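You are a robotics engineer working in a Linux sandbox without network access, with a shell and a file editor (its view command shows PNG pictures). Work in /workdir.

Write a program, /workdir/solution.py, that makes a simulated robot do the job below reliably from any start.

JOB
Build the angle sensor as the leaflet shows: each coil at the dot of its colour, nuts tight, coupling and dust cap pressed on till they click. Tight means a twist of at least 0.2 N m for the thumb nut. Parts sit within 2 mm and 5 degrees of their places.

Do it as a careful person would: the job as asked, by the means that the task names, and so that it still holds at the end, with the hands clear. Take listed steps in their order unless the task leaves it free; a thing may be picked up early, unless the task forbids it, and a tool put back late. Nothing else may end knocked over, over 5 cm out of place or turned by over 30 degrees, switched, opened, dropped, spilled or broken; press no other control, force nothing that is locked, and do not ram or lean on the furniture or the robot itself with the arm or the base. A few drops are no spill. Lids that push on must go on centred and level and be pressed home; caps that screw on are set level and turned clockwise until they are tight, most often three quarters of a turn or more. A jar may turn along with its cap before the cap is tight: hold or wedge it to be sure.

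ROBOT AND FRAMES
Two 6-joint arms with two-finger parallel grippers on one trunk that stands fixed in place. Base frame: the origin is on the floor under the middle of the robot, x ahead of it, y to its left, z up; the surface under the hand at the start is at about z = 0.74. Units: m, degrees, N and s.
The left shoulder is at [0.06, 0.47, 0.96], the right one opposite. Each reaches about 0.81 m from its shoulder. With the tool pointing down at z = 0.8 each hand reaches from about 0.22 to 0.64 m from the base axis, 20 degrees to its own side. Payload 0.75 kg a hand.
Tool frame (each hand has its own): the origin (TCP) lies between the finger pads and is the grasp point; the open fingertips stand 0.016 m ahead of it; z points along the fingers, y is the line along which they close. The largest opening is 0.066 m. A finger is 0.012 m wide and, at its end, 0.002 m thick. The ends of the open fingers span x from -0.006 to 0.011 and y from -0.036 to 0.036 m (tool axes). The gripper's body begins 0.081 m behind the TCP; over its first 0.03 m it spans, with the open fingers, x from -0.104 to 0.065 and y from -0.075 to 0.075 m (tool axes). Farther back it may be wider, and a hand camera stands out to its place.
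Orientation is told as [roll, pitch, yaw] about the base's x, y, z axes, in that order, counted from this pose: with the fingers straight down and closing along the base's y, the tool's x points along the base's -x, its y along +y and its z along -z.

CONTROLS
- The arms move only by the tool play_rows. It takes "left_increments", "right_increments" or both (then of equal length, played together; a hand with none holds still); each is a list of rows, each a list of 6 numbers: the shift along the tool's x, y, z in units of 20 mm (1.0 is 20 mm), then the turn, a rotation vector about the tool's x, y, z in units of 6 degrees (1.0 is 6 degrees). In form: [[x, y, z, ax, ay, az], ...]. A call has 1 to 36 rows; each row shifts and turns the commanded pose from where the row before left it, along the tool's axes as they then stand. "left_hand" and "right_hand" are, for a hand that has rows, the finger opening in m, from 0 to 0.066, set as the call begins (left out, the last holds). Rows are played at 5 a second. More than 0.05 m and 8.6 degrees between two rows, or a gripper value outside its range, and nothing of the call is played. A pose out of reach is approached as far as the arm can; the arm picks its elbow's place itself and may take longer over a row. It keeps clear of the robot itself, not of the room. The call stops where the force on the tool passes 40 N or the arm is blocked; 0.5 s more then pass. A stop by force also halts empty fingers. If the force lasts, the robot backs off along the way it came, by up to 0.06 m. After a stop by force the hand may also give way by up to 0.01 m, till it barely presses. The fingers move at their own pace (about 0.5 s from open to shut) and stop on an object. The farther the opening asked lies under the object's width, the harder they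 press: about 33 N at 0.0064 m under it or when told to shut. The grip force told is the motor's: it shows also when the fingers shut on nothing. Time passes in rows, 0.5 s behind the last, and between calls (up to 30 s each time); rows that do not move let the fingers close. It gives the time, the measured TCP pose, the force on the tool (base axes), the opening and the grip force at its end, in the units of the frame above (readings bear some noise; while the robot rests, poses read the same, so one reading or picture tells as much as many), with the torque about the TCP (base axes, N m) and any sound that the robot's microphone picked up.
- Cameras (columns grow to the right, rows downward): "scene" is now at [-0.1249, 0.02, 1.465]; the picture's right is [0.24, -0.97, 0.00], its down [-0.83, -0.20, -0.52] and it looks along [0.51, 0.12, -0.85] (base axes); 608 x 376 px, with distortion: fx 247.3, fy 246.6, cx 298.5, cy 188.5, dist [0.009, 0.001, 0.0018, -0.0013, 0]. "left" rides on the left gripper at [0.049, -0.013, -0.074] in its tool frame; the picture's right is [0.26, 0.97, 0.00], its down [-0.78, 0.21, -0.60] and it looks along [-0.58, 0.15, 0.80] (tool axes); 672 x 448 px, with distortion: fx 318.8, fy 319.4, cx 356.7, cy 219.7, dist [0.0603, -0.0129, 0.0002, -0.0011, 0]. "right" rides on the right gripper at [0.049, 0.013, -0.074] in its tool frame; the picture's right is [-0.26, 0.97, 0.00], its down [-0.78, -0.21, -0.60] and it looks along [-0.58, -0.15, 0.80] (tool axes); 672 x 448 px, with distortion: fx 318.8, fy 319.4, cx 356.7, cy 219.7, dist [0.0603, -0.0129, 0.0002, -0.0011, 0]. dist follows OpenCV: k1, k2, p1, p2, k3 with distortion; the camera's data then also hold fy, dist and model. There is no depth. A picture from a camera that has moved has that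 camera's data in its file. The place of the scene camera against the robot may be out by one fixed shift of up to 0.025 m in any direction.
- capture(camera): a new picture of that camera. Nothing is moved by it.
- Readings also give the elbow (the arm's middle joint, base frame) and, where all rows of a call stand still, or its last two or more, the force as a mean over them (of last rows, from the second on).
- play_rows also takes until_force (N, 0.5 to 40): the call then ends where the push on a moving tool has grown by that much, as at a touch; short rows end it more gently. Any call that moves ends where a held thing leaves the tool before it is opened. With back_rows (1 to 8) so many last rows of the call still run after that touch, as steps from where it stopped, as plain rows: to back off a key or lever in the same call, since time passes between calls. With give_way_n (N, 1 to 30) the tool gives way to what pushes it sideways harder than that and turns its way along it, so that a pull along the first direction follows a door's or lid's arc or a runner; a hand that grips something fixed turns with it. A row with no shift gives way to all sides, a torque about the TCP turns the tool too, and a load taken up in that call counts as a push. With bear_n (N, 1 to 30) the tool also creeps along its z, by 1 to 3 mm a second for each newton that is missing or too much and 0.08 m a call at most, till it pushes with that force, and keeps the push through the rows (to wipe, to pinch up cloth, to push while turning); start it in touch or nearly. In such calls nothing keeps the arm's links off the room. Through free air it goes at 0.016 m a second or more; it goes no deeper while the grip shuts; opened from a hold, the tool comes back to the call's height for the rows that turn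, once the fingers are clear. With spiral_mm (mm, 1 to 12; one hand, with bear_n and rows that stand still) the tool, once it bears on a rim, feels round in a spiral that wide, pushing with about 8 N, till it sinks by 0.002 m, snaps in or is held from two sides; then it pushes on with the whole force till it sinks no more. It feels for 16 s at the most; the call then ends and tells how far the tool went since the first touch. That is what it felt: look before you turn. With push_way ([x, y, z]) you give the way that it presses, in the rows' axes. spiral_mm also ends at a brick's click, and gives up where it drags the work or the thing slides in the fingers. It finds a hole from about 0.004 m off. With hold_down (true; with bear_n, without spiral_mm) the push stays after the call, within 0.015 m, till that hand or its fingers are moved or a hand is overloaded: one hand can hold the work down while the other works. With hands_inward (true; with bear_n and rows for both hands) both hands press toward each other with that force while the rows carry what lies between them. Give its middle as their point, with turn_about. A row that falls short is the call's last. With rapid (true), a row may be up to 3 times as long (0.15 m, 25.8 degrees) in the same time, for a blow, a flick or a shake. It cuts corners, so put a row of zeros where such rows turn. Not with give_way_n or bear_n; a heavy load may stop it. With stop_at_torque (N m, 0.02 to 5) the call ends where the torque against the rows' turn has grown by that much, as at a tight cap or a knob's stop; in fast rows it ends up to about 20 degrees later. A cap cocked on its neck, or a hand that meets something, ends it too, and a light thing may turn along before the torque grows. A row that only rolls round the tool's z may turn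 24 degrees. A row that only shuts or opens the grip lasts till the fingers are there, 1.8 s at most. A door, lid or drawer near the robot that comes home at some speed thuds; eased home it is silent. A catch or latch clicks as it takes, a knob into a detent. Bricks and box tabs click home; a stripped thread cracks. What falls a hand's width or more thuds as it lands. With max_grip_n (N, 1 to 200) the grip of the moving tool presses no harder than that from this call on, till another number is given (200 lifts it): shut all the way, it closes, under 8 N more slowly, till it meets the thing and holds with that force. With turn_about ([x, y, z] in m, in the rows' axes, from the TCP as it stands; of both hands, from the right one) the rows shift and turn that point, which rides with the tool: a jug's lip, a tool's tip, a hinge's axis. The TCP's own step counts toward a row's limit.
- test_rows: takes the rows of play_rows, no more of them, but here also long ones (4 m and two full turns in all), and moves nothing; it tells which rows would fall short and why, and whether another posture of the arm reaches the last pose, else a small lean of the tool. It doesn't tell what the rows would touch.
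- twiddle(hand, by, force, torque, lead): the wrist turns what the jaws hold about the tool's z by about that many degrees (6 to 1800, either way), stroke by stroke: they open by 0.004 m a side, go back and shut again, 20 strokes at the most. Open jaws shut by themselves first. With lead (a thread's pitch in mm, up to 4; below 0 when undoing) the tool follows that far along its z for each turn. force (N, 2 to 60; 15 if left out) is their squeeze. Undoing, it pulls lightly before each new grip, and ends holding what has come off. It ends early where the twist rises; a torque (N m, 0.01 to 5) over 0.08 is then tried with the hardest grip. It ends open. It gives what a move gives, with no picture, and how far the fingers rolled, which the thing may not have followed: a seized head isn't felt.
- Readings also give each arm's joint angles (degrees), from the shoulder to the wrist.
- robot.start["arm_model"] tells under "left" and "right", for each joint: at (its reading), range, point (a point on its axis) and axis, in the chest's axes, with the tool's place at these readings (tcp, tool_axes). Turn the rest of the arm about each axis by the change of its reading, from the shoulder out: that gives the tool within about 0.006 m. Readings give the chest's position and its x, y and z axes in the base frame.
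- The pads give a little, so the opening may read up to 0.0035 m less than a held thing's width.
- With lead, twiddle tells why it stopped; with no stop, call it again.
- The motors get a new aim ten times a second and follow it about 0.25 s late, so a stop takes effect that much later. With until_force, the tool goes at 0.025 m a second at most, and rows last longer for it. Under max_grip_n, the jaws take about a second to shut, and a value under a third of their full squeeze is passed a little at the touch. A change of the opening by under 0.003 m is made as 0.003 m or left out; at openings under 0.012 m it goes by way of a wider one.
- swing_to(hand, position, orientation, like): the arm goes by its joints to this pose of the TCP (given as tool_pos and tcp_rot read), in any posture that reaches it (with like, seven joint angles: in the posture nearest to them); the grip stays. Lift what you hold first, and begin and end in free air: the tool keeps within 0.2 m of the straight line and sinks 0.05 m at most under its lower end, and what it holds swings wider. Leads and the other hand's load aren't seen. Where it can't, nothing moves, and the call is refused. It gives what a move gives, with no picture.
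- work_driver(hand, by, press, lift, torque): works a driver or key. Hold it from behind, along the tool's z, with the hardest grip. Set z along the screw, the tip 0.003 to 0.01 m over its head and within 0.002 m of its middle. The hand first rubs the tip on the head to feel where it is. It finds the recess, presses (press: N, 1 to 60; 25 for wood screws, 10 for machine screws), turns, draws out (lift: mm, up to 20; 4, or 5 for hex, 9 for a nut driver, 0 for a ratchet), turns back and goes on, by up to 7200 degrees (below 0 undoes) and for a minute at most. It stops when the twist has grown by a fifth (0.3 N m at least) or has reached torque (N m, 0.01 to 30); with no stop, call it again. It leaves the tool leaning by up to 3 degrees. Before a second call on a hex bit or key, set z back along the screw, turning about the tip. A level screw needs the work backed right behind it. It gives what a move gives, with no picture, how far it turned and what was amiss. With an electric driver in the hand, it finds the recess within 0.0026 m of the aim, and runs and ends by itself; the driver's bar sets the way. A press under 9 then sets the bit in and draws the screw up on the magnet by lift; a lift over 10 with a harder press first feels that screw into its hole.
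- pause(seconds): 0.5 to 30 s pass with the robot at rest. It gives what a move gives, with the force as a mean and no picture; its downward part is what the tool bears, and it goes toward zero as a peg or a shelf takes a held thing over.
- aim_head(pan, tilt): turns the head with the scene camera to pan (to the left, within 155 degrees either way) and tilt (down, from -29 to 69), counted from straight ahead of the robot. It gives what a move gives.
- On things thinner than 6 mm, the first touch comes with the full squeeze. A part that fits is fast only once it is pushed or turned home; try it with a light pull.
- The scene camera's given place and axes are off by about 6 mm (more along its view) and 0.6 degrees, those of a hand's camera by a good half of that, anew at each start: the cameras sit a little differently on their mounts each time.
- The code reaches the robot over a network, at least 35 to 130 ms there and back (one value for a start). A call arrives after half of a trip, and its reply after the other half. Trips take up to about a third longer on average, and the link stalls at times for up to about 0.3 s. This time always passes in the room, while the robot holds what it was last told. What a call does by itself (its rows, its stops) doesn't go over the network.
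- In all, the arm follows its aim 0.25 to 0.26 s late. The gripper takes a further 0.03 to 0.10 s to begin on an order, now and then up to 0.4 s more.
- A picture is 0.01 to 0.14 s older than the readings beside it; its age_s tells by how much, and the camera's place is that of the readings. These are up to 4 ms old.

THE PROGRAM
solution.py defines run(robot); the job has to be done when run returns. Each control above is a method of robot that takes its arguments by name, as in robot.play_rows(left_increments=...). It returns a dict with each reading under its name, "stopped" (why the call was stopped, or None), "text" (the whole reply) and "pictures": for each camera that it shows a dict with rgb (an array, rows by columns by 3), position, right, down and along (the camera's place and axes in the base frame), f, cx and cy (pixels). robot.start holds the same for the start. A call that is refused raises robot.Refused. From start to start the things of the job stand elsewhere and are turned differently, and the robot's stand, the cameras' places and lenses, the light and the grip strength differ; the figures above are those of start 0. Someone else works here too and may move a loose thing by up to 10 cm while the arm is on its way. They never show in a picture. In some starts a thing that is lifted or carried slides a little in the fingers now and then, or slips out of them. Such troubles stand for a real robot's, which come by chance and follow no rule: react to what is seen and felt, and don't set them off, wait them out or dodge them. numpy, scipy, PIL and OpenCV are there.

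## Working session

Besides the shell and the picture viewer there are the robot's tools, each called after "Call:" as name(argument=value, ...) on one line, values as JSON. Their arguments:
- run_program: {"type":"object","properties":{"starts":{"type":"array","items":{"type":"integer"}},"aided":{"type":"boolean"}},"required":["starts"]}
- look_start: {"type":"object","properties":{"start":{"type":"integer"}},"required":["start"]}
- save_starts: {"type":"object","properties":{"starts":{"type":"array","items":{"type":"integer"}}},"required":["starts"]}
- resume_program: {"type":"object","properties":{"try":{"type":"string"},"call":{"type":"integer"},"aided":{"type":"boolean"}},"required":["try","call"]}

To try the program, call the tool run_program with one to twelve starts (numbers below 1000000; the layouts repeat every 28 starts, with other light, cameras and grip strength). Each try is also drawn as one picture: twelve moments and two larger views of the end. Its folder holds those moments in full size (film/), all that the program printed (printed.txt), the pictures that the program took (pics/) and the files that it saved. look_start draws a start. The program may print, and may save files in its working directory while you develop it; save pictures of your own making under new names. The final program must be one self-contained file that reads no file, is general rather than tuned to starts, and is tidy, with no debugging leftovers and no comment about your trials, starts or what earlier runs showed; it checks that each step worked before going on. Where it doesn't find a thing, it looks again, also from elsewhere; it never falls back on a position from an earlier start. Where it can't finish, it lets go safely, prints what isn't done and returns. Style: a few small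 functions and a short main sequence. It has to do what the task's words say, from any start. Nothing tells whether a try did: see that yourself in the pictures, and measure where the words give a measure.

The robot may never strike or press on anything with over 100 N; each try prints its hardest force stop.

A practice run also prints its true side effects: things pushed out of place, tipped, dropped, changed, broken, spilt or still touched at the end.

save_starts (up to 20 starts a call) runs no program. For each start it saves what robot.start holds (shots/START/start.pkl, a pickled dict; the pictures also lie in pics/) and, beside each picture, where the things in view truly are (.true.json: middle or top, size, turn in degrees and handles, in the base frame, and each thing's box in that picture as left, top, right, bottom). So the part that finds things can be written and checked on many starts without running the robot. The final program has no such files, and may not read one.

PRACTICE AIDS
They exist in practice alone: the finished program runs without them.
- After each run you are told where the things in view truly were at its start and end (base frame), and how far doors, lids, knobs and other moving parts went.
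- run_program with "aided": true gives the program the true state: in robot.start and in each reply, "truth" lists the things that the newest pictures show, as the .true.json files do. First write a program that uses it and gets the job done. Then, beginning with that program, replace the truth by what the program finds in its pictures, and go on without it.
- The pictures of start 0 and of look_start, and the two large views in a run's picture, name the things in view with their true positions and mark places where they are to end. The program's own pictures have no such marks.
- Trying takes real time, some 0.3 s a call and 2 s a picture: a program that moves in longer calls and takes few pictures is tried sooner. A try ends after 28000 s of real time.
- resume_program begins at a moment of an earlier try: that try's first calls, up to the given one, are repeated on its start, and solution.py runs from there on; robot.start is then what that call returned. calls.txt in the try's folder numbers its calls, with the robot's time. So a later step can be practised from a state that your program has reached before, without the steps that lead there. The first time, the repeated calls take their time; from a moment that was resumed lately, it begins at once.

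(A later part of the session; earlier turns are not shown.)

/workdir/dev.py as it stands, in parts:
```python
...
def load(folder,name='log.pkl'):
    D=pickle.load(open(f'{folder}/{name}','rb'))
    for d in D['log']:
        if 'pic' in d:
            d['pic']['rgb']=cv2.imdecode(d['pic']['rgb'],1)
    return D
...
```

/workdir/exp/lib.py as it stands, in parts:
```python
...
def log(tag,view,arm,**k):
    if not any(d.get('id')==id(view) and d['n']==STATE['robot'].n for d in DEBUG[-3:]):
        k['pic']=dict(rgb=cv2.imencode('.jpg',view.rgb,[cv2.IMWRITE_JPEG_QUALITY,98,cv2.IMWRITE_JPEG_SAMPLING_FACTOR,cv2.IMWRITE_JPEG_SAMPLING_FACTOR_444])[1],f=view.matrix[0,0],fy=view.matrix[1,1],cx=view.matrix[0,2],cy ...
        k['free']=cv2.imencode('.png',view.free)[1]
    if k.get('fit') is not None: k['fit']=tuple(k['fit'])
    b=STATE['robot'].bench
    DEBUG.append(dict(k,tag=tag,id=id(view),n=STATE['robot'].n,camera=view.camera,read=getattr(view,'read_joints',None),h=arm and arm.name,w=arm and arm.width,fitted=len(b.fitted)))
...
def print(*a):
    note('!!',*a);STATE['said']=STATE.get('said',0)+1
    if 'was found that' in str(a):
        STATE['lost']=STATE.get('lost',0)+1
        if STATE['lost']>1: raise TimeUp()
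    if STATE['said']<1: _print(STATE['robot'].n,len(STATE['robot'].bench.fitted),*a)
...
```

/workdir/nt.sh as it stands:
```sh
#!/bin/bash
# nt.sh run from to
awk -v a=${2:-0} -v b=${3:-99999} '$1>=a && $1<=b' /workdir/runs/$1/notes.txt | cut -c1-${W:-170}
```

View /workdir/runs/078_start177/film.png

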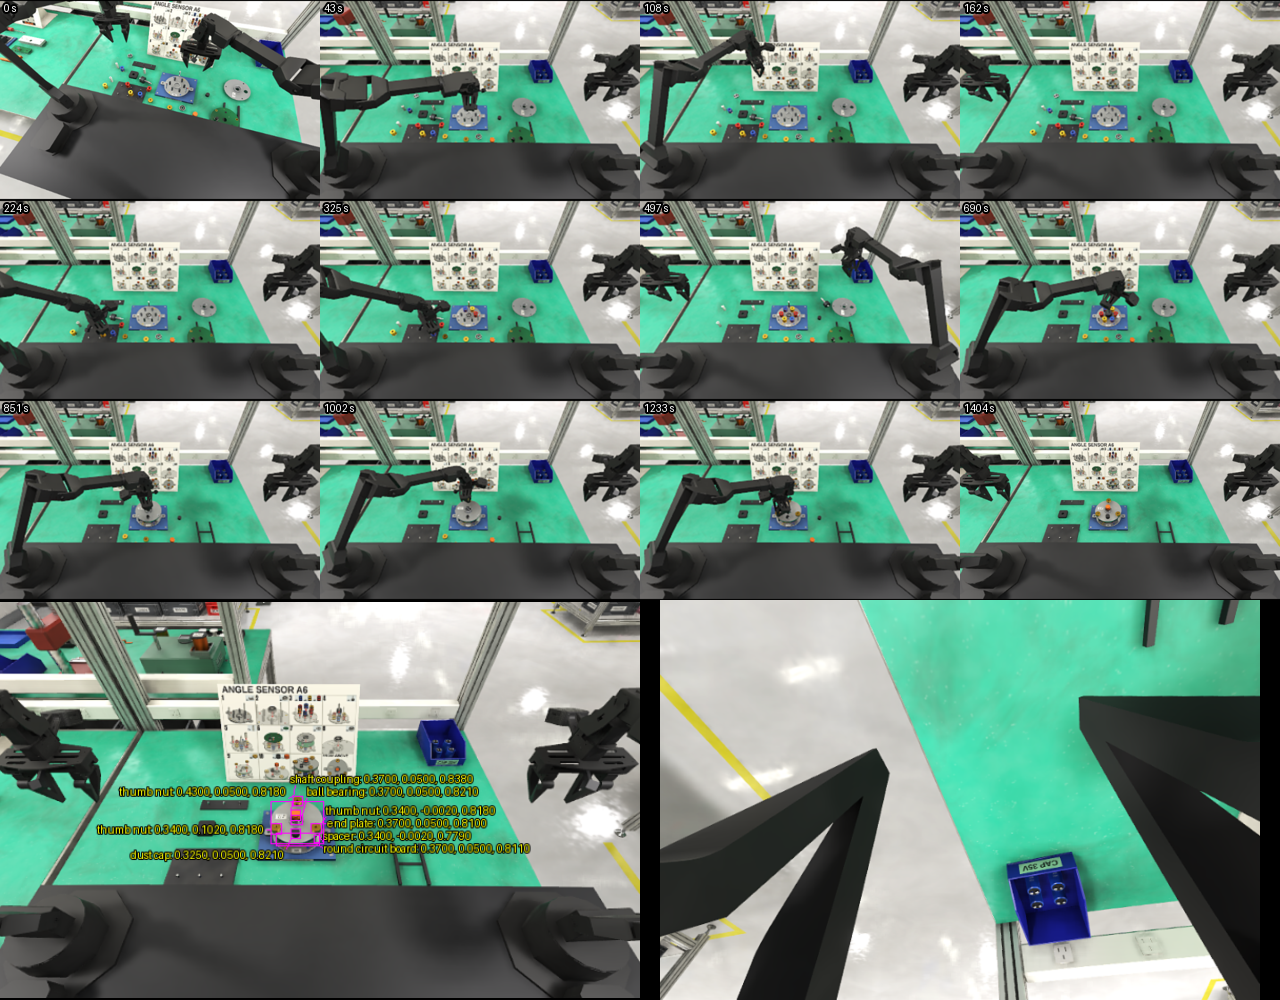

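```bash
cd /workdir && cat > fr.py <<'E'
import pickle,sys,numpy as np
L=pickle.load(open(f'runs/{sys.argv[1]}/log.pkl','rb'))
for a in sys.argv[2:]:
  lo,hi=map(int,a.split('-'))
  for c in L['calls']:
    if lo<=c['n']<=hi and c['arms']:
        r=c['reply']
        for h in c['arms']: print(c['n'],h[0],c['arms'][h]['rows'],np.round(r[h+'_tool_pos'],4).tolist(),r[h+'_tcp_rot'],r[h+'_ft_force'],r[h+'_width'],(r['stopped'] or '')[:40])
  print()
E
python fr.py 079_start177 276-283 446-456 631-639 793-804; for r in "275 300" "442 470" "630 650" "792 815"; do ./nt.sh 079_start177 $r | grep -v 'true-mine\| peck\| back\|stroke\|SEATED\|sensor' | cut -c1-110; echo; done; python show.py s1 079_start177 $(python - <<'E'
import pickle
L=pickle.load(open('/workdir/runs/079_start177/log.pkl','rb'))
print(*[d['n'] for d in L['log'] if d['tag'] in('loose','held') and (275<d['n']<281 or 445<d['n']<456 or 630<d['n']<638 or 792<d['n']<803)])
E
)
```

```text
276 l 28 [0.3526, 0.1773, 0.8258] [24.6, 40.4, -96.9] [1.4, -0.2, 2.4] 0.0659 
278 l 4 [0.3546, 0.1848, 0.7925] [24.2, 43.4, -97.1] [-3.3, 5.4, 2.8] 0.0191 
279 l 1 [0.3571, 0.1833, 0.7941] [25.3, 42.8, -96.2] [-1.4, 0.0, -3.8] 0.0191 
280 l 4 [0.3602, 0.1813, 0.7792] [25.7, 41.8, -96.7] [-3.3, -0.1, 7.0] 0.0191 
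281 l 2 [0.3604, 0.181, 0.7788] [25.7, 41.7, -96.8] [-1.4, 2.4, 0.1] 0.0191 
282 l 13 [0.3583, 0.1848, 0.9125] [27.3, 42.1, -93.7] [-0.3, 0.5, -4.4] 0.0191 
283 l 7 [0.3678, 0.2411, 0.8218] [0.9, 11.5, -113.3] [4.8, -5.8, -3.5] 0.0659 

446 r 31 [0.221, -0.1826, 0.8198] [-0.1, -1.1, -177.1] [-1.1, -2.2, 2.5] 0.0659 
448 r 3 [0.2239, -0.1796, 0.7941] [0.1, -0.7, -176.5] [-1.3, -4.0, 2.3] 0.0259 
449 r 1 [0.2232, -0.179, 0.7928] [0.4, -0.7, -176.5] [-2.5, -4.6, 1.4] 0.0259 
450 r 4 [0.2233, -0.1777, 0.7733] [0.3, -0.7, -176.8] [-0.3, 0.6, 2.6] 0.0259 
451 r 1 [0.2228, -0.1791, 0.7732] [0.1, -0.5, -176.7] [3.1, 4.8, -2.7] 0.0259 
452 r 1 [0.2223, -0.1799, 0.7732] [0.4, -0.7, -176.6] [-0.3, 1.1, -0.2] 0.0166 
453 r 5 [0.2216, -0.18, 0.8213] [0.3, -0.8, -176.4] [-1.1, 0.5, -3.8] 0.0166 
455 r 2 [0.2215, -0.1812, 0.8217] [0.5, -0.9, -176.4] [-1.9, -1.5, -1.1] 0.0166 
456 r 7 [0.2213, -0.1817, 0.892] [0.8, -1.0, -176.1] [0.6, 0.2, -4.9] 0.0166 

631 l 36 [0.2586, 0.1642, 0.813] [-0.1, -4.3, 67.0] [4.7, -4.8, -3.0] 0.0338 
632 l 1 [0.2541, 0.1693, 0.8102] [0.1, -4.7, 71.1] [4.1, -5.3, -2.3] 0.0338 
634 l 4 [0.2512, 0.1688, 0.7801] [-2.4, -9.8, 71.3] [-2.5, 5.8, 1.8] 0.0338 
635 l 1 [0.252, 0.1672, 0.7802] [-2.6, -9.8, 71.1] [-3.5, 6.0, 0.7] 0.0338 
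636 l 1 [0.2529, 0.1659, 0.7802] [-2.4, -10.1, 71.0] [-3.7, 4.7, 2.3] 0.0338 
637 l 4 [0.2536, 0.1641, 0.7685] [-2.6, -9.7, 71.1] [-0.1, 0.2, 1.9] 0.0338 
638 l 2 [0.254, 0.1641, 0.7685] [-2.7, -9.8, 71.0] [1.4, -0.7, -2.8] 0.0338 
639 l 12 [0.2586, 0.1668, 0.8927] [-4.7, -10.5, 73.5] [-0.4, 0.2, -3.1] 0.0338 

793 r 19 [0.2782, -0.4562, 1.022] [0.7, 0.3, 2.1] [4.1, 2.0, 2.0] 0.0659 
794 l 31 [0.2227, -0.0726, 0.8071] [-4.5, 6.5, 173.4] [-2.6, 13.6, 0.7] 0.032 
796 l 3 [0.2279, -0.0766, 0.779] [-4.0, 6.6, 172.4] [-4.3, 12.2, 1.8] 0.032 
797 l 1 [0.2273, -0.074, 0.7743] [-4.7, 6.4, 172.4] [-2.5, 9.1, 2.1] 0.032 
798 l 1 [0.2278, -0.0743, 0.7758] [-4.7, 6.5, 172.1] [-0.2, -0.2, -4.1] 0.032 
799 l 4 [0.2274, -0.0757, 0.7555] [-4.6, 6.3, 172.0] [-1.8, 6.6, 2.4] 0.032 
800 l 1 [0.2276, -0.079, 0.7601] [-3.6, 6.6, 172.0] [2.6, -11.2, -3.8] 0.032 
801 l 1 [0.2274, -0.0774, 0.7612] [-3.6, 6.5, 172.0] [4.1, -16.2, -4.1] 0.032 
802 l 1 [0.2282, -0.0771, 0.7606] [-3.6, 6.8, 171.9] [1.1, -3.7, 1.2] 0.032 
803 l 2 [0.228, -0.0754, 0.7606] [-4.1, 6.6, 171.9] [-2.0, 7.1, -1.4] 0.032 
804 l 13 [0.2291, -0.0761, 0.8933] [-4.2, 7.0, 174.2] [-1.1, 1.4, -3.6] 0.032 

275 ===== 7 magnet shaft t 443 cpu 56 rss [349,268]
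275 route magnet shaft 1 left 4.57 50.0 0.87 3.705057
275 route magnet shaft 1 left 4.57 50.0 0.87 3.705057
275 travel 1 1 -3.14
277 loose 0.83 0 [-0.3,-0.7,1.0,2.3,-0.7,0.6]
280 !! Trying again: something is in the way of the fingers
282 haul 0.06 left 4 1
282 travel 1 1 -3.0
284 loose 0.84 0 [-0.7,0.4,2.7,3.5,-1.0,1.7]
286 hauled 37.1
287 travel 1 1 -3.14
289 held 0.62 160 [0.6,-0.3,0.0,-0.2,-2.6,0.3]
297 travel 1 1 -3.07
299 travel 1 1 -3.0

442 ===== 11 circuit board t 706 cpu 78 rss [354,271]
442 travel 1 1 -3.07
444 lean 0.73 174 [-0.3,0.2,0.9,0.1,-0.1,-0.0]
444 route circuit board 1 right 0.58 0.0 0.07 0.5028692
444 travel 1 1 -3.0
445 travel 1 1 -3.0
447 loose 0.7 0 [0.6,-0.9,0.8,-0.7,0.1,0.1]
452 gripped 16.6 [-0.5,0.1,0.5] q3 123.95
454 held 0.53 115 [1.1,0.4,-2.6,1.4,19.9,2.0]
454 !! Trying again: the circuit board sits too far askew in the fingers
456 travel 1 1 -3.05
459 held 0.67 114 [-0.0,0.0,-0.5,-0.5,-0.2,-0.0]
464 travel 1 1 -3.0
466 lean 0.65 214 [-0.2,0.3,0.4,0.0,0.0,-0.0]
466 route circuit board 1 right 0.23 10.0 0.09 0.14317273
466 travel 1 1 -3.0
468 loose 0.81 0 [-0.8,-1.3,0.2,-0.0,0.1,-1.0]

630 ===== 15 thumb nut t 1010 cpu 93 rss [354,275]
630 route thumb nut 1 left 0.15 5.0 0.06 0.08711647
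630 travel 1 1 -3.07
633 loose 0.7 0 [1.6,0.5,0.1,4.3,-0.8,-0.4]
633 mouth thumb nut 0.02 -0.21 23 -0.96
637 STOP left hand out of reach,approached as far as the arm can
637 !! Trying again: something is in the way of the fingers
639 route thumb nut 1 left 0.13 5.0 0.04 0.08711647
639 travel 1 1 -3.0
642 loose 0.75 0 [-0.9,0.4,0.3,-1.7,0.8,0.3]
642 mouth thumb nut 0.02 -0.2 23 -0.95
645 gripped 25.6 [-0.5,-1.2,-0.4] q3 117.68
647 held 0.68 69 [-1.0,-0.4,-0.1,-0.5,-2.1,-0.0]
647 mouth thumb nut 0.23 -0.21 23 -0.9
647 arc [-100.0,140.0]
647 travel 1 1 -3.07
650 held 0.61 67 [-0.5,-0.2,0.8,-0.4,-0.8,0.0]

792 ===== 18 coupling t 1321 cpu 105 rss [354,278]
792 route coupling 1 left 0.2 0.0 0.17 0.025169624
792 travel 1 1 -3.0
793 travel 1 1 -3.0
795 loose 0.89 0 [0.3,-1.4,-1.5,0.3,-0.5,-0.4]
795 mouth coupling 0.02 -0.14 16 -0.96
802 !! Trying again: something is in the way of the fingers
804 route coupling 1 left 0.63 20.0 0.27 0.36314532
804 travel 1 1 -3.0
806 loose 0.89 0 [-0.4,-0.3,-0.8,0.8,-1.0,0.1]
806 mouth coupling 0.01 -0.14 16 -0.85
813 gripped 23.8 [0.8,-1.4,0.1] q3 60.98
815 held 0.89 53 [-0.5,-0.6,-0.2,-0.1,1.6,0.1]
815 mouth coupling 0.05 -0.19 16 -0.73
815 travel 1 1 -3.07
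```

View /workdir/v/a.png

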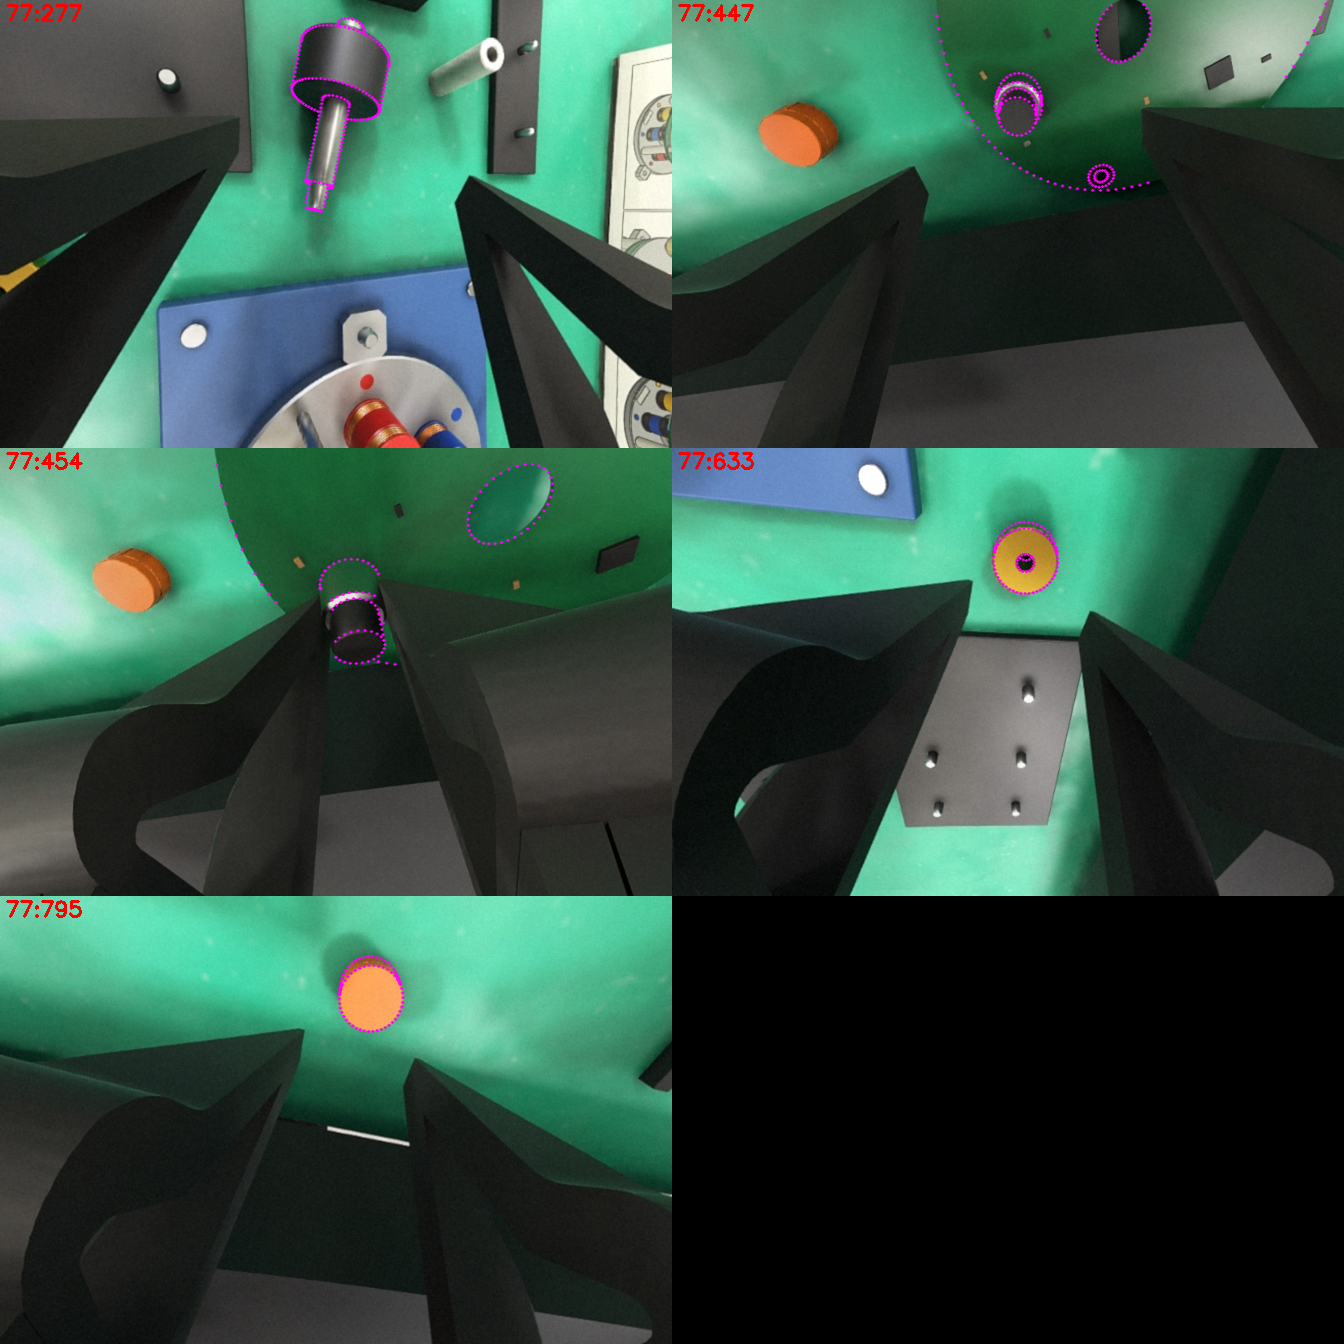

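```bash
cd /workdir && cp final_v2.py solution.py && wc -l solution.py && ls && ls src && diff -r src src_v2 && echo same && python lint.py 2>&1 | tail -20
```

```text
2292 solution.py
both.sh
cams7.pkl
cams7b.pkl
chk.py
dev.py
ed.py
ends.py
exp
final.py
final_v1.py
final_v2.py
fr.py
lint.py
mk.sh
mont.py
nt.sh
pics
pm.py
runs
shots
show.py
sm.sh
solution.py
src
src_old1
src_old2
src_old3
src_old4
src_old5
src_old6
src_old7
src_old8
src_old9
src_v2
start0
sub.py
t1.py
t10.py
t11.py
t12.py
t13.py
t14.py
t15.py
t16.py
t17.py
t18.py
t19.py
t2.py
t20.py
t21.py
t22.py
t23.py
t24.py
t25.py
t26.py
t27.py
t3.py
t30.py
t31.py
t32.py
t33.py
t34.py
t35.py
t36.py
t4.py
t40.py
t41.py
t42.py
t43.py
t44.py
t45.py
t46.py
t47.py
t48.py
t49.py
t5.py
t50.py
t51.py
t52.py
t53.py
t54.py
t55.py
t56.py
t57.py
t58.py
t59.py
t6.py
t60.py
t61.py
t62.py
t63.py
t64.py
t65.py
t66.py
t67.py
t68.py
t69.py
t7.py
t70.py
t71.py
t72.py
t73.py
t74.py
t75.py
t76.py
t77.py
t78.py
t79.py
t8.py
t80.py
t81.py
t82.py
t83.py
t84.py
t85.py
t86.py
t87.py
t88.py
t89.py
t9.py
t90.py
t90b.py
t91.py
t92.py
t93.py
t94.py
t95.py
t96.py
t97.py
v
a_geom.py
b_vis.py
c_arm.py
d_models.py
e_bench.py
f_survey.py
g_plan.py
h_hand.py
i_build.py
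same
unused def run
undefined set()
```

```bash
cd /workdir && ls runs | tail -30 && cat runs/078_start177/printed.txt && ls runs/078_start177 && wc -l runs/078_start177/calls.txt && head -30 runs/078_start177/calls.txt && cat runs/078_start170/printed.txt
```

```text
076_start0
076_start14
076_start3
076_start9
077_start153
077_start156
077_start157
077_start158
077_start159
077_start160
077_start162
077_start163
077_start164
077_start165
077_start166
077_start167
078_start168
078_start169
078_start170
078_start171
078_start172
078_start173
078_start174
078_start175
078_start176
078_start177
078_start178
078_start179
079_start170
079_start177
Trying again: something is in the way of the fingers
Trying again: the circuit board sits too far askew in the fingers
Trying again: something is in the way of the fingers
The angle sensor is built.
calls.txt
film
film.png
pics
printed.txt
solution.py
866 runs/078_start177/calls.txt
1 1.3 s swing_to
2 3.5 s swing_to
3 4.7 s aim_head
4 4.8 s capture
5 9.2 s play_rows
6 9.2 s capture
7 15.6 s play_rows
8 15.6 s capture
9 19.1 s play_rows
10 19.2 s capture
11 22.2 s play_rows
12 22.2 s capture
13 30.6 s play_rows
14 32.1 s play_rows
15 32.2 s capture
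16 34.6 s play_rows
17 34.6 s capture
18 37.2 s play_rows
19 37.2 s capture
20 40.5 s play_rows
21 40.5 s capture
22 43.0 s play_rows
23 43.0 s capture
24 47.7 s play_rows
25 51.7 s play_rows
26 51.8 s capture
27 58.8 s play_rows
28 58.9 s capture
29 62.3 s play_rows
30 62.3 s capture
Trying again: the part slipped out of the fingers
Trying again: no blue coil was found that can be taken
Trying again: no blue coil was found that can be taken
Trying again: no blue coil was found that can be taken
Trying again: no blue coil was found that can be taken
Trying again: no blue coil was found that can be taken
Trying again: no blue coil was found that can be taken
Trying again: no blue coil was found that can be taken
Trying again: no blue coil was found that can be taken
Not fitted: blue coil, red coil, yellow coil, magnet shaft, spacer, spacer, spacer, circuit board, end plate, bearing, thumb nut, thumb nut, thumb nut, dust cap, coupling
```

```bash
cd /workdir && awk '{print $4,$5,$6,$7,$8}' runs/078_start177/calls.txt | sort | uniq -c; ls runs/078_start177/pics | head -20; ls runs/078_start177/pics | wc -l; ls runs/078_start177/film; cat runs/078_start177/pics/$(ls runs/078_start177/pics | grep json | sed -n 10p)
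```

```text
      1 aim_head    
    188 capture    
    675 play_rows    
      2 swing_to    
000_left.json
000_left.png
000_right.json
000_right.png
000_scene.json
000_scene.png
004_scene.json
004_scene.png
006_left.json
006_left.png
009_left.json
009_left.png
011_left.json
011_left.png
014_left.json
014_left.png
018_left.json
018_left.png
020_left.json
020_left.png
382
00_0s.png
01_43s.png
02_108s.png
03_162s.png
04_224s.png
05_325s.png
06_497s.png
07_690s.png
08_851s.png
09_1002s.png
10_1233s.png
11_1404s.png
{"position": [0.3406, 0.0553, 1.0116], "right": [-0.9384, 0.2874, -0.1922], "down": [0.1832, 0.8847, 0.4285], "along": [0.2932, 0.3669, -0.8828], "f": 318.8, "cx": 356.7, "cy": 219.7, "fy": 319.4, "dist": [0.0603, -0.0129, 0.0002, -0.0011, 0], "model": "radial", "age_s": 0.047}
```

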